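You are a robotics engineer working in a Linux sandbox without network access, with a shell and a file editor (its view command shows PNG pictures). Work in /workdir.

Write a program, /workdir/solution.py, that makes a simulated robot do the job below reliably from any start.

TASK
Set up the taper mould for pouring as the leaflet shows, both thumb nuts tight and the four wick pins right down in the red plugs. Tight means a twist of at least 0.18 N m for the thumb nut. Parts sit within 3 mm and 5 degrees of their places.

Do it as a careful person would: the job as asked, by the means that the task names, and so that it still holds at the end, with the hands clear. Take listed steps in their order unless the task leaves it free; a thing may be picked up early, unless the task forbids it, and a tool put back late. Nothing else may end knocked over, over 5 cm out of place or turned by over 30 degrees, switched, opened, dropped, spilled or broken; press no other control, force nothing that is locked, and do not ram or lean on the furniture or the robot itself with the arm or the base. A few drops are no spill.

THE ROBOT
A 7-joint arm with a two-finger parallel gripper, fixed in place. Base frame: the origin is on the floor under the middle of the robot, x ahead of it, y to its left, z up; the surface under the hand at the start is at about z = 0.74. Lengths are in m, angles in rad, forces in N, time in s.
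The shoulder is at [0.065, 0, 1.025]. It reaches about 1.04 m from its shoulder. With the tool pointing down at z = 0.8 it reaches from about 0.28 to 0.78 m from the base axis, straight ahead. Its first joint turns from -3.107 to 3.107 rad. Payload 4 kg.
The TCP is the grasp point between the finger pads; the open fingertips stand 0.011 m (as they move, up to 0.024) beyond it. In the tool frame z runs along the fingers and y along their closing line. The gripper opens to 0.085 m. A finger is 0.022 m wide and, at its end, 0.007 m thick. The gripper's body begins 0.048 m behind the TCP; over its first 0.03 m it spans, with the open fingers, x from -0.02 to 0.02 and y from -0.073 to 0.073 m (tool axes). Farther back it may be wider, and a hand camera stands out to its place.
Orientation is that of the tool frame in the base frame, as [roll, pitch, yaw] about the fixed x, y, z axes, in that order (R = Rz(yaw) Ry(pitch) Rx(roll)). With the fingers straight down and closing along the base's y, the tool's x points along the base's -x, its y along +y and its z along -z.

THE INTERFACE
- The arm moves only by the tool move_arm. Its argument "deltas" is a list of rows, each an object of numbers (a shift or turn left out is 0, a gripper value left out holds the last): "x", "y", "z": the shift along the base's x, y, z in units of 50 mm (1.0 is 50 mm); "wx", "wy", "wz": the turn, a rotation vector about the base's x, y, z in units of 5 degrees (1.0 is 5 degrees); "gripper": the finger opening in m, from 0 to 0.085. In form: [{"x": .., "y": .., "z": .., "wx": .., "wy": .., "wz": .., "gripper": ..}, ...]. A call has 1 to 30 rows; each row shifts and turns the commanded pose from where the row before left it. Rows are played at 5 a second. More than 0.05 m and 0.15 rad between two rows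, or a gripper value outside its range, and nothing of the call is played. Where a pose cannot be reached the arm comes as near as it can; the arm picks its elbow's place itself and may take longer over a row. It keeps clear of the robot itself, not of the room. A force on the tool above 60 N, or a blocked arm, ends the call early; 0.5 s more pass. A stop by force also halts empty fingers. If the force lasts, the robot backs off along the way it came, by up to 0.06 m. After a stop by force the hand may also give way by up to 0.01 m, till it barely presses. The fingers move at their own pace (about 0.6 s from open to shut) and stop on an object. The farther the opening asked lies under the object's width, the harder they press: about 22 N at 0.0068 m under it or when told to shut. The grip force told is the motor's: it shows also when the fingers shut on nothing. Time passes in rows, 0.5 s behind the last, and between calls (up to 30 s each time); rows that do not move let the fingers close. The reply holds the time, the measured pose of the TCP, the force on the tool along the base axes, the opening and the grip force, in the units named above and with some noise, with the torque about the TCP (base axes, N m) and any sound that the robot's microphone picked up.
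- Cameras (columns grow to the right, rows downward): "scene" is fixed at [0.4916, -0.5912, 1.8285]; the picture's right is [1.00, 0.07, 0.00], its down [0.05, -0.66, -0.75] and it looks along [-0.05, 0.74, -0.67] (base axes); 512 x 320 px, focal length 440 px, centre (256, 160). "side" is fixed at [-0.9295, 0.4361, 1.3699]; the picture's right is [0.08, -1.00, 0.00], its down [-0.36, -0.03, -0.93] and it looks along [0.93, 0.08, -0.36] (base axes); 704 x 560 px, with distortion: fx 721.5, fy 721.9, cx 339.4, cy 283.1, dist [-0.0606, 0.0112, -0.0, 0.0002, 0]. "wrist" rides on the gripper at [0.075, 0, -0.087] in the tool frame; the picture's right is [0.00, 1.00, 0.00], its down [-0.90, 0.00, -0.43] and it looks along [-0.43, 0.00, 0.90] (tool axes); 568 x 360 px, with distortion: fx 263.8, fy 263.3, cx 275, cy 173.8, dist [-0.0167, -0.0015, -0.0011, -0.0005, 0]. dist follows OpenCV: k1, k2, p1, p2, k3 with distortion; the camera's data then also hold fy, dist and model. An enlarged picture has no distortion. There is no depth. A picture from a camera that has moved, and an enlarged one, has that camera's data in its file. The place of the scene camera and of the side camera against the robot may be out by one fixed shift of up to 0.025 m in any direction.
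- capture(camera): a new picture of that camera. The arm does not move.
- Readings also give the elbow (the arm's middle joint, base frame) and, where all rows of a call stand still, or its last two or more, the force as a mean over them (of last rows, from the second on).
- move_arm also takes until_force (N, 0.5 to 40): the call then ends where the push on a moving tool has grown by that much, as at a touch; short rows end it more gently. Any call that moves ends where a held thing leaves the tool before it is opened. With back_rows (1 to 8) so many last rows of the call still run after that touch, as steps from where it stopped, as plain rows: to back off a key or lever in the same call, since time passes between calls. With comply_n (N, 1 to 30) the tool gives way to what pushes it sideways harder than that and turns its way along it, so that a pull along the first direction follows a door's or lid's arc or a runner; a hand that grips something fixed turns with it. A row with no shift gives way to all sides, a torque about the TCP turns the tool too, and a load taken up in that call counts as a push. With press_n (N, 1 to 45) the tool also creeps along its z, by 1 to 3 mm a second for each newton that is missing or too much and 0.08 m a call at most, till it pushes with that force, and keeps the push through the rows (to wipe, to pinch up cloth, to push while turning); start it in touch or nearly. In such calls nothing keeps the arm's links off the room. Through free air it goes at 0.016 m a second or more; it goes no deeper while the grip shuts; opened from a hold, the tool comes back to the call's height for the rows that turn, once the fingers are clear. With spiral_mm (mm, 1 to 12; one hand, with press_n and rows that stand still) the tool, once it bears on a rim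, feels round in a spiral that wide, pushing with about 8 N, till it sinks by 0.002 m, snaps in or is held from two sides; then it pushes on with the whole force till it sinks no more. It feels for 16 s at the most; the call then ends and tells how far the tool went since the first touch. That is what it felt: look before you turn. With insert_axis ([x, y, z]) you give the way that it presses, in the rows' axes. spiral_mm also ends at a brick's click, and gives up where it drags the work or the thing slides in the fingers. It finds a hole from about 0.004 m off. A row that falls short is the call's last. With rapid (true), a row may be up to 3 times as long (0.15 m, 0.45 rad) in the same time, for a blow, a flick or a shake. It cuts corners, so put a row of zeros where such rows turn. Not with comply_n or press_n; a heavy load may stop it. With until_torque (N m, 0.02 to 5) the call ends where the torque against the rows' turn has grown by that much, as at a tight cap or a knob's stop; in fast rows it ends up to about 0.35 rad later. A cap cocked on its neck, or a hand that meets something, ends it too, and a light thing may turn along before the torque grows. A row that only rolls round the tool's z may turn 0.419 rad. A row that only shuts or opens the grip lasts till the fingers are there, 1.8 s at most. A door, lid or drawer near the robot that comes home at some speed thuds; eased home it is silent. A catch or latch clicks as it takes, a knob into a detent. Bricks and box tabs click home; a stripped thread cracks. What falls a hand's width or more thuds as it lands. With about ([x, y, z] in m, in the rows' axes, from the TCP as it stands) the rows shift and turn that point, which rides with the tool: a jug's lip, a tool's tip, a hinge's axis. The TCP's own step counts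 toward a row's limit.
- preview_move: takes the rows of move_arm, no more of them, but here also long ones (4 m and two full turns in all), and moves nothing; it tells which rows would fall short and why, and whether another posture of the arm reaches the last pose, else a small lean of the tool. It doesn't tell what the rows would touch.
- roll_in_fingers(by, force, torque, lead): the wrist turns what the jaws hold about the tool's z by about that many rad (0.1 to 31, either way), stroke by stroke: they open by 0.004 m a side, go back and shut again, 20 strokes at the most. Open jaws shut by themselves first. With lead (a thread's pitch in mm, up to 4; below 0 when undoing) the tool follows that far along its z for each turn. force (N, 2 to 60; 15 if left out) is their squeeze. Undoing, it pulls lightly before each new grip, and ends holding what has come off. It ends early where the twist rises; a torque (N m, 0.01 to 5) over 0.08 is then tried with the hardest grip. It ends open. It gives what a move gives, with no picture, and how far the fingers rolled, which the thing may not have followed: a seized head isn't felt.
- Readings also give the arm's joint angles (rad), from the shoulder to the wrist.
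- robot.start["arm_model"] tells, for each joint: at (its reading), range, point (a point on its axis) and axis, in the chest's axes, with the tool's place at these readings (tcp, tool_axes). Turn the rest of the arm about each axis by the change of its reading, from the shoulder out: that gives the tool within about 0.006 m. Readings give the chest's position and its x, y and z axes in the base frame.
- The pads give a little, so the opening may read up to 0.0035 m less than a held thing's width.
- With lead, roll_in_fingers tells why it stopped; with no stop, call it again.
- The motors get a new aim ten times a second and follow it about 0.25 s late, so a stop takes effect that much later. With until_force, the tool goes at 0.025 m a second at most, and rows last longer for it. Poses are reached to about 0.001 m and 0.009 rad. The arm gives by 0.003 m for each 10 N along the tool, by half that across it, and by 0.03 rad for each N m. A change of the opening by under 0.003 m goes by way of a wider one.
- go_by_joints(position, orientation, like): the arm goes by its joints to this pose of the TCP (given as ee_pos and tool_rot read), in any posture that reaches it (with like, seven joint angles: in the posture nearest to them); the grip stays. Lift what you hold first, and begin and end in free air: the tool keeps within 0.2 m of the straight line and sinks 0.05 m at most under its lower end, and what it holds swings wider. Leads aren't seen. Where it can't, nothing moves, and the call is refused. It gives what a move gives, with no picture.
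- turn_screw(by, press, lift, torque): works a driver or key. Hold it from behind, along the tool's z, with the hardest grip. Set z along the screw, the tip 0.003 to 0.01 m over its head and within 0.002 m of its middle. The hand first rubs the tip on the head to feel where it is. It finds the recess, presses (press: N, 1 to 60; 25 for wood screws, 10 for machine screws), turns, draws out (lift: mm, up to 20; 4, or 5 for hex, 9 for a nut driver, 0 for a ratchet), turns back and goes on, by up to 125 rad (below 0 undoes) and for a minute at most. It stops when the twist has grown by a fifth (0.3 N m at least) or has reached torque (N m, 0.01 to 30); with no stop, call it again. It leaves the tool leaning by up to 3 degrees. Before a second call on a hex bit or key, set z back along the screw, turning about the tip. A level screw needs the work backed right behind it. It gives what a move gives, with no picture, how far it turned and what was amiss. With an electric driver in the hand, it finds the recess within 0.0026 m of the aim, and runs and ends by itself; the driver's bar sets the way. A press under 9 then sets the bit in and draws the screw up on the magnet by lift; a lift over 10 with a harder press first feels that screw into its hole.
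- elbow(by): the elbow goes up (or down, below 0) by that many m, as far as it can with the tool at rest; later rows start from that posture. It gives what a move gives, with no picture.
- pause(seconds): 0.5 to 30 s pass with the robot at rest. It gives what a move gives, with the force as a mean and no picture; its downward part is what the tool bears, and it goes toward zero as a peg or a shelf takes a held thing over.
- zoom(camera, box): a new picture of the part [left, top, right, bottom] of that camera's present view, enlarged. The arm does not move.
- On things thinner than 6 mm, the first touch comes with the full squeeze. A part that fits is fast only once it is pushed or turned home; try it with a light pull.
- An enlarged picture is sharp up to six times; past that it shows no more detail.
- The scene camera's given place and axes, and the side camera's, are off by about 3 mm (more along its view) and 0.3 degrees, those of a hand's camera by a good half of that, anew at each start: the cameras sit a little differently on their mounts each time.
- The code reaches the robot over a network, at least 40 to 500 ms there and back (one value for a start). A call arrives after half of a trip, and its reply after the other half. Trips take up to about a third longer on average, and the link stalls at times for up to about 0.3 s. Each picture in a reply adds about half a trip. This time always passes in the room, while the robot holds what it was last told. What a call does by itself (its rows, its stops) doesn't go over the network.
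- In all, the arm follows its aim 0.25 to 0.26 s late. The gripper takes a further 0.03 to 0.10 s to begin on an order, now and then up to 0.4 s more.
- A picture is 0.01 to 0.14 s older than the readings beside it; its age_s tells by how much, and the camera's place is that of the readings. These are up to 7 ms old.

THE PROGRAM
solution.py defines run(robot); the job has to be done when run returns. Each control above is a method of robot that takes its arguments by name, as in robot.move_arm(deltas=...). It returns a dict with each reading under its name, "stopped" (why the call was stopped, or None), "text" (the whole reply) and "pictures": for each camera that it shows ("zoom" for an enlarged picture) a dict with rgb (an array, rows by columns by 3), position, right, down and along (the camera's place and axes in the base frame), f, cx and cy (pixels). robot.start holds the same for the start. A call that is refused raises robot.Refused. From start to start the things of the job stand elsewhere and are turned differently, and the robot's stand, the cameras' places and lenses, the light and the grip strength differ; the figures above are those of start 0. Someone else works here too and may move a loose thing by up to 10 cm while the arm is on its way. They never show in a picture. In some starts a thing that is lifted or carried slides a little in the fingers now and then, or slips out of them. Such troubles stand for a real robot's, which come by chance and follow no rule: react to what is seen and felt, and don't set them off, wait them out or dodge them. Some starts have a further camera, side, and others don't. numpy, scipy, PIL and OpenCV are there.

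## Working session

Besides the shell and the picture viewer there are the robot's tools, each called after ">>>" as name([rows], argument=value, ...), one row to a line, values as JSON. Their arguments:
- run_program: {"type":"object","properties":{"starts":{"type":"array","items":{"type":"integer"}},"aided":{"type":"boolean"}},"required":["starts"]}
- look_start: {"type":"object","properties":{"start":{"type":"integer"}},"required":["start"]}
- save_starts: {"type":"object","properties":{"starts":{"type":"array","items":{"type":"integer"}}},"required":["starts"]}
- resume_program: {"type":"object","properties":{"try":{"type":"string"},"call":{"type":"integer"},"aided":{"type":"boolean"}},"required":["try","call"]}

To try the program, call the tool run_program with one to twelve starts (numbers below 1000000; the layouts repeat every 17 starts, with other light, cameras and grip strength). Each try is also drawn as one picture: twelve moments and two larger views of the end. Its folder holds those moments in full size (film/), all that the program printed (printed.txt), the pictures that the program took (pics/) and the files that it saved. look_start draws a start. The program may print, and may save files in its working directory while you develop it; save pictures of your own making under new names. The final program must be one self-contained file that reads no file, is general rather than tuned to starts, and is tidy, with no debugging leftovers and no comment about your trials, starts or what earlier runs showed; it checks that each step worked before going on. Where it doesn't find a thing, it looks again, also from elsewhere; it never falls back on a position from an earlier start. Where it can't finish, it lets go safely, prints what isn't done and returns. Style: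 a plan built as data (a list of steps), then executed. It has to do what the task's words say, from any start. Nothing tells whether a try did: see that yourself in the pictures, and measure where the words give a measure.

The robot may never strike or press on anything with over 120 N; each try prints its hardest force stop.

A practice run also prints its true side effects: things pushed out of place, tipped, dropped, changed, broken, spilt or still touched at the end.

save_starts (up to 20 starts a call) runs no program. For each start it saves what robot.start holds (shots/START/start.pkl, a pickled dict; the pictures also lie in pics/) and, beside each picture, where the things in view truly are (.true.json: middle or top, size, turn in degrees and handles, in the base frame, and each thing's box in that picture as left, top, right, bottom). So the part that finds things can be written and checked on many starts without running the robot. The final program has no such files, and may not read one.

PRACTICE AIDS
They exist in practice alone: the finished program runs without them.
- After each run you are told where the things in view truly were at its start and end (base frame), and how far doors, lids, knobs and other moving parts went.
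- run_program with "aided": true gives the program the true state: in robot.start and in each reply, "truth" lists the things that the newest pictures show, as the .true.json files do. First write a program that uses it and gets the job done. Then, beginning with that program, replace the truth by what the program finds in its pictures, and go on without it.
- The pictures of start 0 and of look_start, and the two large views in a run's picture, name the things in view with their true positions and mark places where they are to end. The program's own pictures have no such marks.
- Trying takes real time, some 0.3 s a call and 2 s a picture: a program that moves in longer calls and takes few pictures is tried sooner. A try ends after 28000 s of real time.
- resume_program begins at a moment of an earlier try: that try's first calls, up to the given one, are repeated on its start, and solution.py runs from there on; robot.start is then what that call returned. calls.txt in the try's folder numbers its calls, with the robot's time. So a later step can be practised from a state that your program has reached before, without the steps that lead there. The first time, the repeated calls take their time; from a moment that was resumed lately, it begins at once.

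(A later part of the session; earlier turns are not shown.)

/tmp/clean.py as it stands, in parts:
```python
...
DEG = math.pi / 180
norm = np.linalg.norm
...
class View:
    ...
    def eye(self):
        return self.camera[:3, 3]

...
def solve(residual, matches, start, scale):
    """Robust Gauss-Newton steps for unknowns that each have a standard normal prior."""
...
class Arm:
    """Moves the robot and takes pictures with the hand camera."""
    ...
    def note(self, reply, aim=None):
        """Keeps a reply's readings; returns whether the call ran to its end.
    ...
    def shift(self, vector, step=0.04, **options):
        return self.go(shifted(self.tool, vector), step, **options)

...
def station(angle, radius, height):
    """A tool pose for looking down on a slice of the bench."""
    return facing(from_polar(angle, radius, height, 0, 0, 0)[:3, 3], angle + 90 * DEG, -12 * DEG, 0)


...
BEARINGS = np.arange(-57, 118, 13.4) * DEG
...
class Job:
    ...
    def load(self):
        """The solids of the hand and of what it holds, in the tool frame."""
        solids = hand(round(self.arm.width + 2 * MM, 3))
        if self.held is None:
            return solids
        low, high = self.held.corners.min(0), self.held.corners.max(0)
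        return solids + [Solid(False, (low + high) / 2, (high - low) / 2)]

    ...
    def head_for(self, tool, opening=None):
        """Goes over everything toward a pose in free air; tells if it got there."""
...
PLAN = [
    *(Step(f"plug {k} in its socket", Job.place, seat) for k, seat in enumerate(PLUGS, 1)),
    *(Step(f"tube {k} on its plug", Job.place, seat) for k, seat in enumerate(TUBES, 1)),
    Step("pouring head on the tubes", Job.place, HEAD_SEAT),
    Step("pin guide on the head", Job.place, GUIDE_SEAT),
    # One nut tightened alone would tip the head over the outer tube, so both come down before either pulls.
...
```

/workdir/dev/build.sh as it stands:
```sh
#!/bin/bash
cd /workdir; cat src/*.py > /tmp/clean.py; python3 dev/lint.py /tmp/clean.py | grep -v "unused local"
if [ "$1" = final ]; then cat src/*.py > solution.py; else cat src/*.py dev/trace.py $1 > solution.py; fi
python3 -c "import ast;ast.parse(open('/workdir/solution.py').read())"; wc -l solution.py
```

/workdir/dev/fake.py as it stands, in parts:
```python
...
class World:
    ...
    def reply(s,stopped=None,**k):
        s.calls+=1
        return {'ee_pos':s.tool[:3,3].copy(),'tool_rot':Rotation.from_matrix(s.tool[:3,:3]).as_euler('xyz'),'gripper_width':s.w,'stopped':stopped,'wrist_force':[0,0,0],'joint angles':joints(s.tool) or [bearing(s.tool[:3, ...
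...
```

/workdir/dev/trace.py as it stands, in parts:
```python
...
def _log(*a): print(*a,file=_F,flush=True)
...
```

View /tmp/m.png

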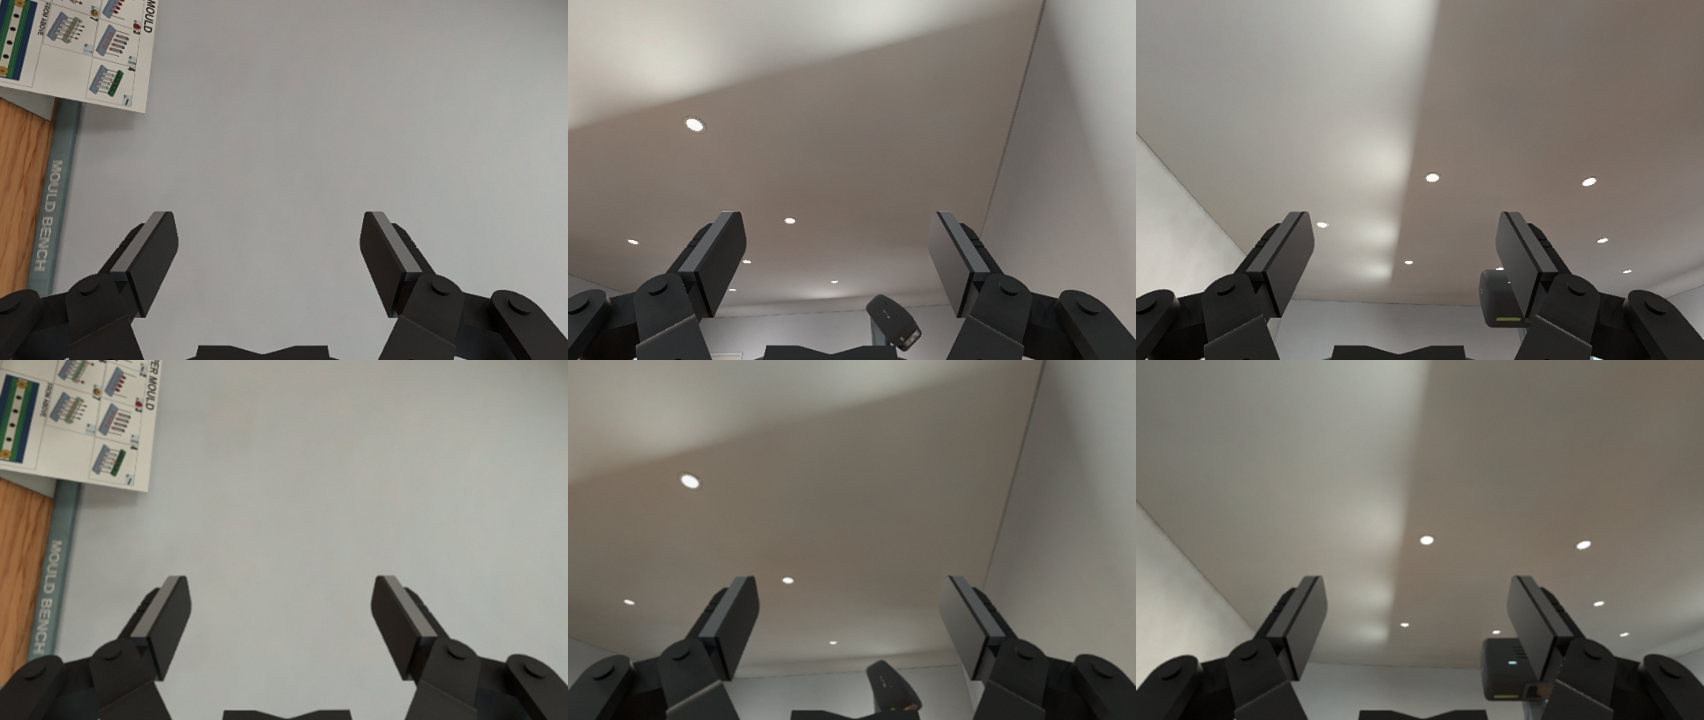

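```bash
cd /workdir && cat runs/034_start164/pics/029_wrist.json | head -c 600; echo; python3 - <<'E'
import json,numpy as np
def ray(f,u,v):
    c=json.load(open(f)); d=np.array(c['along'])+(u-c['cx'])/c['f']*np.array(c['right'])+(v-c['cy'])/c['f']*np.array(c['down']); return np.array(c['position']),d/np.linalg.norm(d)
def tri(a,b):
    A=sum(np.eye(3)-np.outer(d,d) for p,d in(a,b)); B=sum((np.eye(3)-np.outer(d,d))@p for p,d in(a,b)); return np.linalg.solve(A,B).round(3)
print(tri(ray('runs/034_start164/pics/029_wrist.json',895-568,322),ray('runs/034_start164/pics/032_wrist.json',1515-1136,300)))
print(tri(ray('runs/034_start14/pics/029_wrist.json',895-568,328),ray('runs/034_start14/pics/032_wrist.json',1517-1136,310)))
for s,u,v in((164,142,68),(14,120,110)):
    p,d=ray(f'shots/{s}/pics/000_wrist.json',u,v)
    for z in (0.74,0.72): print(s,p+d*(z-p[2])/d[2])
E
python3 - <<'E'
from PIL import Image
M=Image.new('RGB',(1704,1080))
for r,s in enumerate((164,14)):
    for c,(n,b) in enumerate(((29,(260,260,400,360)),(32,(300,250,450,360)),(34,(0,0,568,360)))):
        M.paste(Image.open(f'/workdir/runs/034_start{s}/pics/0{n}_wrist.png').convert('RGB').crop(b).resize((568,420)).point(lambda x:min(255,x*1.8)),(c*568,r*430))
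M.crop((0,0,1704,860)).save('/tmp/m.png')
E
```

```text
{"position": [0.5262, -0.2692, 1.4011], "right": [0.4972, 0.8676, 0.0047], "down": [-0.5585, 0.3242, -0.7635], "along": [-0.6639, 0.377, 0.6458], "f": 263.8, "cx": 275.0, "cy": 173.8, "fy": 263.3, "dist": [-0.0167, -0.0015, -0.0011, -0.0005, 0], "model": "radial", "age_s": 0.026}
[-0.004  0.17   1.529]
[-0.006  0.17   1.523]
164 [-0.05765387  0.17270874  0.74      ]
164 [-0.05636603  0.16334048  0.72      ]
14 [-0.05612186  0.18038358  0.74      ]
14 [-0.0518726   0.16878895  0.72      ]
```

View /tmp/m.png

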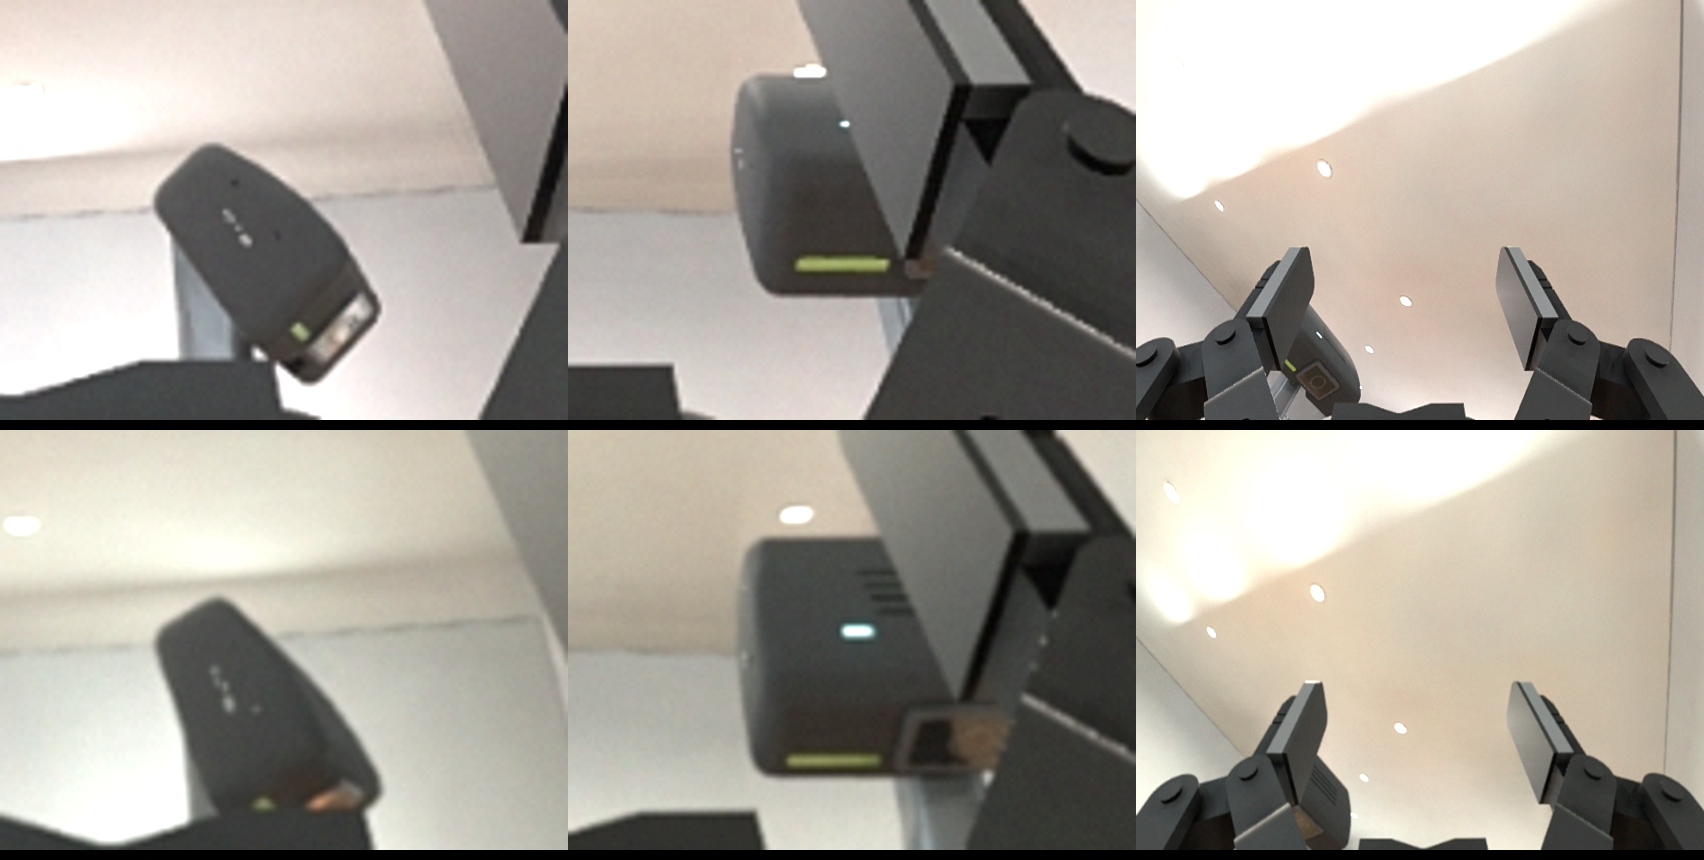

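```bash
cd /workdir && grep -c "go_b" runs/02[58]*/trace.txt | tr '\n' ' ' | sed 's/runs.//g; s/.trace.txt//g'; echo; grep -h "did not get there" runs/0[12]*/printed.txt | sort | uniq -c; sed -n 1,24p runs/025_start147/trace.txt | cut -c1-120; sed -n 1,14p runs/028_start153/trace.txt | cut -c1-120
cat > dev/exp4.py <<'E'

# ---- experiment ----
_nt=Arm.note
def _note(a,r,aim=None):
    _log('      joints',np.array(r['joint angles'])*10,'elbow',r.get('elbow'),'aim',None if aim is None else aim[:3,3]*1e3,r.get('out of reach, approached as far as the arm can','')); return _nt(a,r,aim)
Arm.note=_note
def work(j,done):
    a=j.arm; R=a.robot; t0=a.tool
    a.shift(0.05*Z); _log('A: elbow down')
    a.note(R.elbow(by=-0.05)); _log(a.reply['text'][-500:]); a.shift(0.04*Z)
    for b in BEARINGS[::-1][:6]: _log('station',round(b/DEG),j.head_for(station(b,0.5,1.24)))
    for r,h in ((0.5,1.24),(0.42,1.24),(0.58,1.2)):
        for b in [*BEARINGS[-5:],*BEARINGS[::-1][1:5]]: _log('station',r,round(b/DEG),j.head_for(station(b+7*DEG*(r!=0.5),r,h)))
    done.update(PLAN); raise TimeoutError
E
dev/build.sh dev/exp4.py
```

```text
025_start140:4 025_start141:5 025_start142:10 025_start143:4 025_start144:0 025_start145:0 025_start146:5 025_start147:0 025_start148:0 025_start149:5 025_start150:0 025_start151:4 028_start152:0 028_start153:0 028_start154:10 028_start155:0 028_start156:2 028_start157:5 028_start158:5 028_start159:5 028_start160:0 028_start161:0 028_start162:0 028_start163:9 
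      1     raise Setback("the arm did not get there")
      1 <run_path>.Setback: the arm did not get there
      1 pouring head on the tubes: the arm did not get there
      1 setback nut the arm did not get there
     24 tube 4 on its plug: the arm did not get there
     17 wick pin 1 through the guide: the arm did not get there
> begin
   #1 t1 move[2]  p [ -77.3  367.9 1138.2] F [ 0.2 -0.9  0.7] w84.8 j2 0.4 j3 -1.1 j7 0.9 
> find_base
   #2 t8 move[30]  p [-216.9  419.9 1139.3] F [-0.2  1.0  0.9] w84.8 j2 0.7 j3 -1.1 j7 -2.1 
   #3 t9 elbo[0] {'by': 0.3} p [-216.9  419.9 1139.4] F [-0.7 -0.2 -0.1] w84.8 j2 0.7 j3 -1.1 j7 -2.1 
   #6 t13 move[8]  p [-114.0  473.7 1139.3] F [ 0.7 -0.4  0.4] w84.8 j2 0.7 j3 -1.0 j7 -2.1 
   #7 t15 elbo[0] {'by': 0.3} p [-114.4  473.6 1139.4] F [ 0.4 -0.6 -0.2] w84.8 j2 0.6 j3 -0.7 j7 -2.0 
   #10 t18 move[8]  p [    0.5   500.3  1140.1] F [ 0.4  1.1 -0.1] w84.8 j2 0.6 j3 -0.7 j7 -2.0 
   #11 t20 elbo[0] {'by': 0.3} p [  -0.1  500.1 1140.3] F [ 0.6  0.2  0.3] w84.8 j2 0.6 j3 -0.5 j7 -1.9 
   #14 t24 move[8]  p [  117.9   497.3  1137.9] F [ 0.9  0.3 -0.7] w84.8 j2 0.5 j3 -0.5 j7 -1.9 
   #15 t25 elbo[0] {'by': 0.3} p [  117.6   497.3  1138.0] F [-0.1  0.7 -0.3] w84.8 j2 0.5 j3 -0.2 j7 -1.8 
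   #18 t29 move[8]  p [  233.8   470.9  1139.3] F [ 0.1 -0.4 -0.6] w84.8 j2 0.5 j3 -0.1 j7 -1.8 
   #21 t33 move[8]  p [  341.0   423.0  1141.2] F [ 0.3  0.1 -1.2] w84.8 j2 0.5 j3 -0.1 j7 -1.8 
   #24 t37 move[8]  p [  426.0   342.8  1138.3] F [-0.2  0.2  0.2] w84.8 j2 0.5 j3 0.0 j7 -1.8 
   #27 t40 move[8]  p [  495.6   246.6  1138.9] F [ 1.2  0.2 -0.3] w84.8 j2 0.5 j3 0.1 j7 -1.7 
   #30 t44 move[8]  p [  542.2   143.8  1138.4] F [-0.1 -0.6 -0.8] w84.8 j2 0.5 j3 0.2 j7 -1.7 
   #33 t48 move[8]  p [  562.2    26.9  1142.1] F [-0.9  0.6  0.0] w84.8 j2 0.5 j3 0.2 j7 -1.7 
   #36 t52 move[8]  p [ 557.4  -92.8 1135.4] F [ 0.1  0.3 -0.6] w84.8 j2 0.5 j3 0.3 j7 -1.7 
   #39 t55 move[8]  p [ 520.0 -204.0 1140.4] F [-0.3  0.5  0.2] w84.8 j2 0.5 j3 0.4 j7 -1.6 
   #42 t59 move[8]  p [ 459.8 -307.0 1139.4] F [-0.2  0.0 -0.6] w84.8 j2 0.5 j3 0.5 j7 -1.6 
   #43 t60 elbo[0] {'by': 0.3} p [ 459.9 -307.0 1139.4] F [-0.9  0.1  0.4] w84.8 j2 0.5 j3 0.5 j7 -1.6 
   #46 t64 move[8]  p [ 379.4 -389.0 1139.9] F [ 0.0  0.8  0.3] w84.8 j2 0.5 j3 0.5 j7 -1.6 
   #47 t66 elbo[0] {'by': 0.3} p [ 379.2 -389.1 1140.0] F [-0.3  0.0 -0.3] w84.8 j2 0.5 j3 0.2 j7 -1.7 
     find base pics 4 49 c0 cpu8 q0.92 [ 215.0  503.0  753.0] l1 e4;
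> begin
   #1 t1 move[3]  p [  248.3   343.4  1139.7] F [ 0.0  0.2  0.0] w85.0 j2 0.2 j3 -0.1 j7 2.1 
> find_base
   #2 t8 move[30]  p [ -66.4  454.5 1139.8] F [-0.2 -0.2  0.7] w85.0 j2 0.5 j3 -0.6 j7 -0.9 
   #3 t11 move[14]  p [-217.9  419.2 1140.4] F [-0.1 -0.3 -0.3] w85.0 j2 0.7 j3 -1.1 j7 -2.1 
   #4 t12 elbo[0] {'by': 0.3} p [-217.9  419.2 1140.4] F [-0.2 -0.6 -0.1] w85.0 j2 0.7 j3 -1.1 j7 -2.1 
   #7 t15 move[8]  p [-111.5  471.5 1137.7] F [ 0.3 -0.2  0.0] w85.0 j2 0.6 j3 -1.0 j7 -2.1 
   #8 t16 elbo[0] {'by': 0.3} p [-111.8  471.5 1137.7] F [ 0.2  0.4  0.2] w85.0 j2 0.6 j3 -0.7 j7 -2.0 
   #11 t19 move[8]  p [    0.1   500.5  1138.4] F [-0.6  0.7 -0.2] w85.0 j2 0.6 j3 -0.7 j7 -2.0 
   #12 t20 elbo[0] {'by': 0.3} p [    0.1   500.4  1138.1] F [-0.9  0.9 -0.9] w85.0 j2 0.6 j3 -0.6 j7 -1.9 
   #15 t23 move[8]  p [  118.0   499.5  1140.2] F [ 0.4 -0.1 -0.5] w85.0 j2 0.5 j3 -0.5 j7 -1.9 
   #16 t24 elbo[0] {'by': 0.3} p [  117.9   499.5  1140.4] F [ 0.2  0.3 -0.3] w85.0 j2 0.5 j3 -0.2 j7 -1.8 
   #19 t27 move[8]  p [  233.9   473.3  1138.9] F [-0.1 -0.2  0.4] w85.0 j2 0.5 j3 -0.1 j7 -1.8 
   #22 t30 move[8]  p [  336.5   419.3  1137.7] F [-0.3  0.1 -0.3] w85.0 j2 0.5 j3 -0.1 j7 -1.8 
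2218 solution.py
```

>>> run_program(starts=[164], aided=true)

```text
start 164: the program ran to its end; ended at 74 s after 34 calls; force stops 0; side effects: none; picture: runs/035_start164/film.png
truly, at the start (base frame, m): mould base middle [0.217, 0.504, 0.817], turned 44.0 degrees; tip plug middle [0.031, 0.807, 0.752], turned 116.0 degrees; tip plug middle [-0.087, 0.674, 0.752], turned 77.0 degrees; tip plug middle [0.054, 0.586, 0.752], turned -28.0 degrees; tip plug middle [0.111, 0.557, 0.752], turned -168.0 degrees; mould tube middle [0.235, 0.634, 0.785], turned 91.0 degrees; mould tube middle [0.058, 0.689, 0.785], turned -156.0 degrees; mould tube middle [0.397, 0.507, 0.785], turned -14.0 degrees; mould tube middle [-0.024, 0.757, 0.785], turned -27.0 degrees; pouring head middle [0.172, 0.801, 0.752], turned -43.0 degrees; pin guide middle [0.568, 0.402, 0.756], turned -45.0 degrees; wick pin middle [0.452, 0.4, 0.812], turned -44.0 degrees; wick pin middle [0.487, 0.365, 0.812], turned -44.0 degrees; wick pin middle [0.521, 0.33, 0.812], turned -44.0 degrees; wick pin middle [0.556, 0.295, 0.812], turned -44.0 degrees; thumb nut middle [0.315, 0.365, 0.747], turned -17.0 degrees
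truly, at the end (base frame, m): mould base middle [0.217, 0.504, 0.817], turned 44.0 degrees; tip plug middle [0.031, 0.807, 0.752], turned 116.0 degrees; tip plug middle [-0.087, 0.674, 0.752], turned 77.0 degrees; tip plug middle [0.054, 0.586, 0.752], turned -28.0 degrees; tip plug middle [0.111, 0.557, 0.752], turned -168.0 degrees; mould tube middle [0.235, 0.634, 0.785], turned 91.0 degrees; mould tube middle [0.058, 0.689, 0.785], turned -156.0 degrees; mould tube middle [0.397, 0.507, 0.785], turned -14.0 degrees; mould tube middle [-0.024, 0.757, 0.785], turned -27.0 degrees; pouring head middle [0.172, 0.801, 0.752], turned -43.0 degrees; pin guide middle [0.568, 0.402, 0.756], turned -45.0 degrees; wick pin middle [0.452, 0.4, 0.812], turned -44.0 degrees; wick pin middle [0.487, 0.365, 0.812], turned -44.0 degrees; wick pin middle [0.521, 0.33, 0.812], turned -44.0 degrees; wick pin middle [0.556, 0.295, 0.812], turned -44.0 degrees; thumb nut middle [0.315, 0.365, 0.747], turned -17.0 degrees
 for b in [*BEARINGS[-5:],*BEARINGS[::-1][1:5]]: _log('station',r,round(b/DEG),j.head_for(station(b+7*DEG*(r!=0.5),r,h)))
                                                                                  ~~~~~~~~~~^^^^^^^^^^^^^^^^^^^^^^^^^^^^^^^
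  File "solution.py", line 1544, in head_for
    self.untangle()
    ~~~~~~~~~~~~~^^
  File "solution.py", line 1534, in untangle
    self.arm.untangle()
    ~~~~~~~~~~~~~~~~~^^
  File "solution.py", line 962, in untangle
    like = np.add(joints(tool), (twist, 0, twist, 0, 0, 0, 0))
TypeError: unsupported operand type(s) for +: 'NoneType' and 'float'

calls 34 real 55 cpu 1
```

```bash
cd /workdir && dev/build.sh final; d=$(ls -d runs/*_start164 | tail -1); grep -v "^   #" $d/trace.txt | cut -c1-230 | sed 's/  */ /g'
```

```text
2101 solution.py
 joints [16.5 1.8 -1.3 15.3 0.2 14.4 13.7] elbow [0.0589, 0.0738, 1.437] aim None 
 joints [16.4 1.7 -1.3 15.1 0.2 14.6 13.7] elbow [0.06, 0.0696, 1.4414] aim [ -10.2 376.3 1137.5] row 1 (row 1: the arm would meet the robot's body; short by 0.017 m and 0.0 rad)
A: elbow down
 joints [16.4 1.7 -1.3 15.1 0.2 14.6 13.7] elbow [0.0613, 0.0706, 1.4367] aim None row 1
clock: 2.2
ee_pos: [-0.0099, 0.376, 1.0952]
tool_rot: [3.141, 0.0, -3.142]
wrist_force: [0.4, 0.3, -0.6]
moment: [0.0, -0.01, -0.01]
gripper_width: 0.0852
grip_force: 0.0
joint angles: [1.644, 0.173, -0.131, 1.511, 0.023, 1.459, 1.367]
elbow: [0.0613, 0.0706, 1.4367]
out of reach, approached as far as the arm can: row 1
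chest position: [0.0002, -0.0003, 1.0249]
chest axes: [[1.0, 0.0, 0.0], [0.0, 1.0, 0.0], [0.0, 0.0, 1.0]]
 joints [16.4 1.7 -1.3 15.1 0.2 14.6 13.7] elbow [0.057, 0.0721, 1.4405] aim [ -9.9 376.0 1135.2] row 1 (row 1: the arm would meet the robot's body; short by 0.019 m and 0.0 rad)
 joints [16.5 1.7 -1.3 15.1 0.2 14.6 13.5] elbow [0.057, 0.0721, 1.4405] aim [-217.7 419.4 1139.3] row 3 (row 3: the arm would meet the robot's body; short by 0.006 m and 0.087 rad)
station 117 False
 joints [16.5 1.8 -1.3 15.1 0.2 14.6 13.5] elbow [0.059, 0.0696, 1.4403] aim [-112.9 472.4 1139.3] row 3 (row 3: the arm would meet the robot's body; short by 0.005 m and 0.105 rad)
station 104 False
 joints [16.5 1.8 -1.3 15.0 0.2 14.7 13.2] elbow [0.0614, 0.0742, 1.439] aim [ 1.2 499.6 1139.3] row 3 (row 3: the arm would meet the robot's body; short by 0.004 m and 0.105 rad)
station 90 False
 joints [16.5 1.8 -1.3 15.0 0.2 14.7 13.2] elbow [0.0614, 0.0742, 1.439] aim [ 118.6 499.6 1139.3] row 3 (row 3: the arm would meet the robot's body; short by 0.007 m and 0.122 rad)
station 77 False
 joints [ 16.4 5.2 5.9 9.5 -0.8 17.5 -14.7] elbow [0.0508, 0.2108, 1.388] aim [ 222.4 471.6 1137.8] 
 joints [ 16.3 5.3 6.1 9.3 -0.9 17.6 -15.6] elbow [0.0568, 0.2183, 1.3865] aim [ 232.8 472.4 1139.3] 
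 joints [ 15.0 5.1 3.4 9.2 0.4 17.6 -16.5] elbow [0.0805, 0.2051, 1.3918] aim [ 232.5 472.3 1139.4] row 1
station 64 True
 joints [ 13.0 5.1 4.0 9.2 0.1 17.6 -16.4] elbow [0.1231, 0.2025, 1.39] aim [ 337.6 419.5 1139.3] 
station 50 True
 joints [ 15.0 5.1 3.2 9.2 0.6 17.6 -16.7] elbow [0.0802, 0.2082, 1.3894] aim [ 232.8 472.4 1139.3] 
station 0.5 64 True
 joints [ 16.9 5.1 2.4 9.2 0.9 17.6 -16.9] elbow [0.0389, 0.2039, 1.392] aim [ 118.6 499.6 1139.3] 
station 0.5 77 True
 joints [ 17.0 5.2 -2.4 8.9 3.2 17.9 -18.4] elbow [0.0377, 0.2092, 1.391] aim [ 1.2 499.6 1139.3] 
station 0.5 90 True
 joints [ 17.0 5.2 -2.4 8.9 3.2 18.0 -18.4] elbow [0.0377, 0.2092, 1.391] aim [-112.9 472.4 1139.3] 
station 0.5 104 False
 joints [ 18.5 6.9 -11.2 8.9 8.2 19.6 -21.2] elbow [-0.0038, 0.2556, 1.3512] aim [-217.7 419.4 1139.3] 
 joints [ 18.5 6.9 -11.2 8.9 8.2 19.6 -21.2] elbow [-0.0038, 0.2556, 1.3512] aim [-217.3 419.7 1139.1] row 1
station 0.5 117 True
 joints [ 16.6 6.5 -9.9 8.8 7.4 19.3 -20.8] elbow [0.0476, 0.2514, 1.3656] aim [-112.9 472.4 1139.3] 
 joints [ 17.3 5.9 -7.3 8.9 5.9 18.7 -20.0] elbow [0.0352, 0.2326, 1.3753] aim [-113.7 472.2 1139.6] row 1
station 0.5 104 True
 joints [ 15.2 5.8 -6.6 8.9 5.4 18.5 -19.7] elbow [0.0767, 0.2239, 1.3794] aim [ 1.2 499.6 1139.3] 
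 joints [ 15.7 5.6 -5.4 8.9 4.7 18.3 -19.3] elbow [0.0687, 0.2162, 1.3817] aim [ 1.2 499.7 1139.8] row 1
station 0.5 90 True
 joints [ 13.6 5.4 -4.6 9.0 4.3 18.1 -19.1] elbow [0.1102, 0.2082, 1.3876] aim [ 118.6 499.6 1139.3] 
 joints [ 14.7 5.2 -2.2 9.0 3.1 17.9 -18.3] elbow [0.0878, 0.2036, 1.3903] aim [ 119.0 499.6 1138.8] row 1
station 0.5 77 True
 joints [ 12.8 5.1 -1.4 9.1 2.7 17.8 -18.1] elbow [0.1234, 0.1967, 1.3925] aim [ 232.8 472.4 1139.3] 
station 0.5 64 True
 joints [ 13.7 3.1 -2.0 12.2 2.6 16.9 -18.9] elbow [0.0886, 0.1245, 1.4255] aim [ 147.4 414.5 1139.3] 
station 0.42 64 True
 joints [ 15.4 3.2 -3.0 12.2 2.9 16.9 -19.1] elbow [0.072, 0.1262, 1.4238] aim [ 48.9 423.5 1139.3] 
station 0.42 77 True
 joints [ 15.4 3.7 -6.9 12.1 4.2 17.3 -20.2] elbow [0.0734, 0.148, 1.4201] aim [ -48.9 409.4 1139.3] 
 joints [ 15.4 3.7 -6.9 12.1 4.2 17.3 -20.2] elbow [0.0734, 0.148, 1.4201] aim [ -48.5 409.4 1139.3] row 1
station 0.42 90 True
 joints [ 15.6 5.1 -11.8 12.0 6.4 18.4 -22.2] elbow [0.0731, 0.2027, 1.3981] aim [-140.8 373.0 1139.3] 
 joints [ 15.6 5.1 -11.8 12.0 6.4 18.4 -22.2] elbow [0.0731, 0.2027, 1.3981] aim [-141.1 373.0 1140.0] row 1
station 0.42 104 True
 joints [ 17.5 6.8 -15.3 12.0 8.5 19.9 -24.0] elbow [0.0264, 0.2554, 1.3584] aim [-221.8 316.3 1139.3] 
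 joints [ 17.5 6.8 -15.3 12.0 8.5 19.9 -24.0] elbow [0.0264, 0.2554, 1.3584] aim [-222.2 316.4 1139.1] row 1
station 0.42 117 True
 joints [ 17.7 6.8 -15.5 11.4 8.8 20.5 -23.9] elbow [0.0186, 0.2556, 1.3547] aim [-222.6 316.4 1218.9] row 2 (row 2: the arm would meet the robot's body; short by 0.008 m and 0.0 rad)
 joints [ 17.7 6.8 -15.5 11.4 8.8 20.5 -23.9] elbow [0.0186, 0.2556, 1.3547] aim [-222.7 316.4 1157.2] 
Traceback (most recent call last):
 File "solution.py", line 2199, in run
 try: _run(_Proxy(robot))
 ~~~~^^^^^^^^^^^^^^^
 File "solution.py", line 2092, in run
 work(job, done)
 ~~~~^^^^^^^^^^^
 File "solution.py", line 2217, in work
 for b in [*BEARINGS[-5:],*BEARINGS[::-1][1:5]]: _log('station',r,round(b/DEG),j.head_for(station(b+7*DEG*(r!=0.5),r,h)))
 ~~~~~~~~~~^^^^^^^^^^^^^^^^^^^^^^^^^^^^^^^
 File "solution.py", line 1544, in head_for
 self.untangle()
 ~~~~~~~~~~~~~^^
 File "solution.py", line 1534, in untangle
 self.arm.untangle()
 ~~~~~~~~~~~~~~~~~^^
 File "solution.py", line 962, in untangle
 like = np.add(joints(tool), (twist, 0, twist, 0, 0, 0, 0))
TypeError: unsupported operand type(s) for +: 'NoneType' and 'float'
```

```bash
cd /workdir && grep -B2 "station 0.5 104 False" runs/035_start164/trace.txt | cut -c1-330; sed -n 2,6p runs/033_start164/trace.txt | cut -c1-250; grep -h "^   #" runs/02[58]*/trace.txt | sed -e 's/.*j7 [-0-9.]* //' | sed -e 's/[0-9.]\+/N/g' | cut -c1-140 | sort | uniq -c | sort -rn | head -20; grep -l "did not get there" runs/0[12]*/printed.txt
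```

```text
   #15 t32 move[8]  p [    2.5   502.0  1140.0] F [ 0.1 -0.5  0.2] w85.2 j2 0.5 j3 -0.2 j7 -1.8 stopped in row 3: the arm was blocked (arm near the robot's body); the commanded pose is now the measured one
      joints [ 17.0   5.2  -2.4   8.9   3.2  18.0 -18.4] elbow [0.0377, 0.2092, 1.391] aim [-112.9  472.4 1139.3] 
station 0.5 104 False
   #1 t1 move[6]  p [ -16.7  410.8 1086.1] F [-0.4  1.4 -0.2] w85.2 j2 0.3 j3 -0.1 j7 1.4 
      joints [16.5  2.6 -1.4 14.3  0.4 14.6 13.6] elbow [0.057, 0.1066, 1.4334] aim [ -42.7  550.5 1080.0] ["out of reach, approached as far as the arm can: row 2 (row 2: the arm would meet the robot's body; short by 0.035 m and 0.0 rad)"] ['out of r
   #2 t2 move[12]  p [ -16.6  410.4 1086.2] F [ 0.4  0.3 -0.6] w85.2 j2 0.3 j3 -0.1 j7 1.4 stopped in row 1: the arm was blocked (arm near the robot's body); the commanded pose is now the measured one
      joints [16.5  2.6 -1.4 14.3  0.4 14.6 13.5] elbow [0.0583, 0.1056, 1.4297] aim [ -42.7  550.5 1080.0] [] []
   #3 t7 move[18]  p [  339.2   484.1  1079.6] F [ 0.4  0.3  0.1] w85.2 j2 0.6 j3 0.4 j7 0.1 
  10808 
    220 stopped in row N: the force on the tool changed by as much as was asked; the commanded pose now lies on the r
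    210 stopped in row N: the force on the tool changed by as much as was asked; the commanded pose now lies on the ro
    125 the twist at the wrist rose to the torque asked for fingers rolled: N
    106  fingers rolled: N
     42 stopped in row N: it sank and bears again, or is held from two sides; the commanded pose is now the measured o the tool went since the first
     18  the tool went since the first touch: [-N, -N, -N]
     18  heard: thud
     17  the tool went since the first touch: [-N, N, -N]
     12  the tool went since the first touch: [N, N, -N]
      9 stopped in row N: the held thing left the tool; the commanded pose is now the measured one
      3 stopped in row N: the held thing left the tool; the commanded pose is now the measured one heard: thud
      3  the tool went since the first touch: [N, -N, -N]
      3  the tool went since the first touch: [-N, N, N]
      2  heard: thud, thud
      1 stopped in row N: the held thing left the tool; the commanded pose is now the measured one heard: thud, thud, thud
      1 stopped in row N: the held thing left the tool; the commanded pose is now the measured one heard: thud, thud
      1  the tool went since the first touch: [N, N, N]
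runs/017_start103/printed.txt
runs/017_start116/printed.txt
runs/017_start118/printed.txt
runs/019_start120/printed.txt
runs/020_start137/printed.txt
```

```bash
cd /workdir; ls; wc -l src/*.py; cat src/e_arm.py
```

```text
dev
pics
runs
shots
solution.py
src
start0
   162 src/a_geometry.py
   109 src/b_parts.py
   238 src/c_vision.py
   253 src/d_finder.py
   222 src/e_arm.py
   243 src/f_planner.py
   259 src/g_scene.py
   615 src/h_job.py
  2101 total
# ---------------------------------------------------------------------------------------------------
# The arm and its hand
# ---------------------------------------------------------------------------------------------------

SHOULDER = np.array([0.06, 0, 1.025])
MAST = np.array([-0.12, 0])
UPPER_ARM, FOREARM, WRIST = 0.4208, 0.3143, 0.3095
LONGEST_SPAN, SHARPEST_BEND = UPPER_ARM + FOREARM - 0.012, 1.95
LENS = pose((0.075, 0, -0.087), turn(-25.4 * DEG * Y) @ turn(90 * DEG * Z))
FULL_OPENING, SHUT = 0.085, 1.2 * MM


def fingertip(opening):
    """How far the fingertips stand beyond the TCP."""
    return math.sqrt(0.05715 ** 2 - (opening / 2 - 0.0051) ** 2) - 0.0325


@functools.lru_cache(maxsize=64)
def hand(opening):
    """The solids of the gripper and its camera, in the tool frame."""
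    gap, tip = opening / 2 / MM, fingertip(opening) / MM
    solids = [block(20, 43, (-100, -48)), drum(38, (-170, -98)), drum(47, (-350, -170)),
              block((-54, -30), 18, (-121, -81)), block((30, 98), 22, (-128, -81)),
              block((30, 78), 43, (-162, -137)), block(18, max(68, gap + 31), (-100, -60))]
    for side in (-1, 1):
        solids += [block(11, (side * gap, side * (gap + 7)), (tip - 6, tip)),
                   block(11, (side * gap, side * (gap + 14)), (tip - 43, tip - 6)),
                   block(18, (side * gap, side * (gap + 31)), (tip - 62, tip - 41))]
    return solids


@functools.lru_cache(maxsize=64)
def hand_corners(opening):
    return skin(hand(opening), 0.05)


def pointing(heading, pitch=0.0):
    """The orientation with the fingers down, tipped by `pitch` toward the camera's heading."""
    return turn(heading * Z) @ turn(-pitch * Y) @ np.diag([-1.0, 1, -1])


def bearing(point):
    return math.atan2(point[1] - SHOULDER[1], point[0] - SHOULDER[0])


def posture(tool):
    """The span from shoulder to wrist that a pose needs, and its joint angles with the elbow up."""
    wrist = tool[:3, 3] - WRIST * tool[:3, 2]
    reach = wrist - SHOULDER
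    span = norm(reach)
    elbow = math.acos(np.clip((span ** 2 - UPPER_ARM ** 2 - FOREARM ** 2) / (2 * UPPER_ARM * FOREARM), -1, 1))
    shoulder = math.acos(reach[2] / span) - math.atan2(FOREARM * math.sin(elbow), UPPER_ARM + FOREARM * math.cos(elbow))
    last = (turn(bearing(wrist) * Z) @ turn((shoulder + elbow) * Y)).T @ tool[:3, :3] @ turn(math.pi * Z)
    return span, [bearing(wrist), shoulder, 0.0, elbow, -math.atan2(last[1, 2], last[0, 2]),
                  math.acos(np.clip(last[2, 2], -1, 1)), -math.atan2(last[2, 1], -last[2, 0])]


def in_reach(tool):
    """Whether the arm is long enough for a pose, and its wrist bends far enough."""
    span, angles = posture(tool)
    return span < LONGEST_SPAN and angles[5] < SHARPEST_BEND


def joints(tool):
    """The joint angles for a pose; None if it is out of easy reach."""
    span, angles = posture(tool)
    free = norm((tool[:3, 3] - WRIST * tool[:3, 2])[:2] - MAST) > 0.3 and abs(angles[4]) < 1.5 and abs(angles[6]) < 2.8
    return angles if free and 0.3 < span < LONGEST_SPAN and 0.15 < angles[5] < SHARPEST_BEND else None


def polar(tool):
    """A pose as bearing, radius, height, spin and tilt. Even steps in these never unwind the wrist."""
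    angle = bearing(tool[:3, 3])
    rotation = turn(-angle * Z) @ tool[:3, :3]
    tilt = swing(-Z, rotation[:, 2])
    level = turn(-tilt) @ rotation
    return np.array([angle, norm((tool[:3, 3] - SHOULDER)[:2]), tool[2, 3],
                     math.atan2(level[1, 0], level[0, 0]), tilt[0], tilt[1]])


def from_polar(angle, radius, height, spin, tilt_x, tilt_y):
    around = turn(angle * Z)
    return pose(SHOULDER * (X + Y) + radius * around[:, 0] + height * Z,
                around @ turn([tilt_x, tilt_y, 0]) @ pointing(spin + math.pi))


def sweep(start, end, step=0.04):
    """Poses on an arc round the shoulder."""
    a, b = polar(start), polar(end)
    change = b - a
    length = norm([change[0] * max(a[1], b[1]), change[1], change[2]])
    count = math.ceil(max(length / step, (abs(change[0]) + norm(change[3:])) / 0.13, 1))
    return [from_polar(*(a + change * (k + 1) / count)) for k in range(count)]


def between(start, end, share):
    moved = turned(start, turn_between(start, end) * share, start[:3, 3])
    return shifted(moved, (end[:3, 3] - start[:3, 3]) * share)


def line(start, end, step=0.04):
    """Poses on a straight line."""
    count = math.ceil(max(norm(end[:3, 3] - start[:3, 3]) / step, norm(turn_between(start, end)) / 0.13, 1))
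    return [between(start, end, (k + 1) / count) for k in range(count)]


class Arm:
    """Moves the robot and takes pictures with the hand camera."""

    def __init__(self, robot):
        self.robot = robot
        self.mount = np.eye(4)
        self.note(robot.start)
        start = robot.start["pictures"]["wrist"]
        self.focal, self.centre = start["f"], np.array([start["cx"], start["cy"]])
        self.size = np.array(start["rgb"].shape[1::-1])

    def note(self, reply, aim=None):
        """Keeps a reply's readings; returns whether the call ran to its end.

        Rows count from the commanded pose, which is reckoned halfway between the aim and the reading.
        """
        self.reply, self.width = reply, reply["gripper_width"]
        self.tool = self.aim = pose(reply["ee_pos"], Rotation.from_euler("xyz", reply["tool_rot"]).as_matrix())
        if aim is not None and not reply["stopped"] and self.near(aim, 2.5 * MM):
            self.aim = between(aim, self.tool, 0.5)
        return not reply["stopped"]

    def follow(self, poses, opening=None, **options):
        """Moves through some poses; tells if it came to their end."""
        while poses:
            poses = line(self.aim, poses[0], 0.048) + poses[1:]
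            part, poses, rows = poses[:29], poses[29:], []
            for start, end in zip([self.aim] + part, part):
                values = [*(end[:3, 3] - start[:3, 3]) / 0.05, *turn_between(start, end) / (5 * DEG)]
                rows.append(dict(zip(("x", "y", "z", "wx", "wy", "wz"), map(float, values))))
            if opening is not None:
                rows[0]["gripper"] = float(opening)
            ran = self.note(self.robot.move_arm(deltas=rows + [{}], **options), part[-1])
            if not ran or not self.near(part[-1], 0.015):
                return False
        return True

    def go(self, tool, step=0.04, **options):
        return self.follow(line(self.tool, tool, step), **options)

    def shift(self, vector, step=0.04, **options):
        return self.go(shifted(self.tool, vector), step, **options)

    def miss(self, tool, points=((0, 0, 0),)):
        """How far some points that ride with the tool are from where a pose would have them."""
        return carry(tool, points) - carry(self.tool, points)

    def near(self, tool, tolerance):
        return norm(self.miss(tool, np.eye(3) * 0.05), axis=1).max() < tolerance

    def settle(self, tool, tolerance, points=((0, 0, 0),)):
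        """Corrects the pose, all but its height, till the points are within a tolerance."""
        for _ in range(4):
            if norm(self.miss(tool, points)[:, :2], axis=1).max() < tolerance:
                break
            self.go(shifted(tool, (self.tool[2, 3] - tool[2, 3]) * Z), 0.01, until_force=6)

    def grip(self, opening):
        self.note(self.robot.move_arm(deltas=[{"gripper": float(opening)}, {}]), self.aim)

    def feel_in(self):
        """Presses down and feels round for the way in."""
        self.note(self.robot.move_arm(deltas=[{}] * 5, press_n=12, spiral_mm=2.5, insert_axis=[0, 0, -1]))

    def stroke(self, slide, pressing):
        """Slides the fingertips slowly sideways, if asked with a light press on what is under them."""
        options = {"press_n": 3, "insert_axis": [0, 0, -1]} if pressing else {}
        self.follow([self.tool] * 4 + line(self.tool, shifted(self.tool, slide), 4 * MM), until_force=12, **options)

    def roll(self, turns, twist):
        """Screws a nut on by up to so many turns; returns the turns made, and whether it took a twist."""
        angle = min(31, 2 * math.pi * turns)
        self.note(self.robot.roll_in_fingers(by=angle, force=15, torque=twist, lead=PITCH / MM))
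        return abs(self.reply["fingers rolled"]) / (2 * math.pi), "torque asked for" in (self.reply["stopped"] or "")

    def lift_elbow(self):
        """Brings an elbow that has sagged aside back up, unless that would turn the shoulder round."""
        angles, usual = self.reply["joint angles"], joints(self.tool)
        if usual and abs(angles[2]) > 0.4 and angles[1] * usual[1] > 0:
            self.note(self.robot.elbow(by=0.3), self.aim)

    def tangled(self):
        angles = self.reply["joint angles"]
        return abs(angles[2]) > 1.5 or abs(angles[6]) > 2.8

    def untangle(self):
        """In free air, stands the upper arm upright, and there turns the shoulder back under it bit by bit."""
        angles, angle = self.reply["joint angles"], bearing(self.tool[:3, 3])
        height, spin = SHOULDER[2] + UPPER_ARM - WRIST, np.clip(angles[6], -2.2, 2.2)
        most = np.clip(angles[2], -3 - angle, 3 - angle)
        for twist in np.linspace(most, 0, math.ceil(abs(most) / 0.6) + 1):
            tool = from_polar(angle, FOREARM if twist else FOREARM + 0.06, height, spin, 0, 0)
            orientation = Rotation.from_matrix(tool[:3, :3]).as_euler("xyz")
            like = np.add(joints(tool), (twist, 0, twist, 0, 0, 0, 0))
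            with contextlib.suppress(self.robot.Refused):
                self.note(self.robot.go_by_joints(position=tool[:3, 3].tolist(), orientation=orientation.tolist(),
                                                  like=like.tolist()))

    def picture(self, box):
        """A picture of a part of the camera's view, given in shares of its width and height."""
        pixels = [float(edge) for edge in np.multiply(box, np.tile(self.size, 2))]
        view = View(self.robot.zoom(camera="wrist", box=pixels)["pictures"]["zoom"])
        view.camera = view.camera @ self.mount
        view.screens = [(self.tool, hand(self.width + 2 * MM))]
        return view

    def picture_of(self, points, margin=0.15):
        """A picture enlarged on some points, as far as the camera sees them."""
        local = carry(inverse(self.tool @ LENS), points)
        shares = np.clip((self.centre + self.focal * local[:, :2] / np.maximum(local[:, 2:], 0.01)) / self.size, 0, 1)
        low, high = shares.min(0), shares.max(0)
        half = np.clip((0.5 + margin) * (high - low).max(), 1 / 12, 0.499)
        middle = np.clip((low + high) / 2, half + 1e-4, 1 - half - 1e-4)
        return self.picture([*(middle - half), *(middle + half)])
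```

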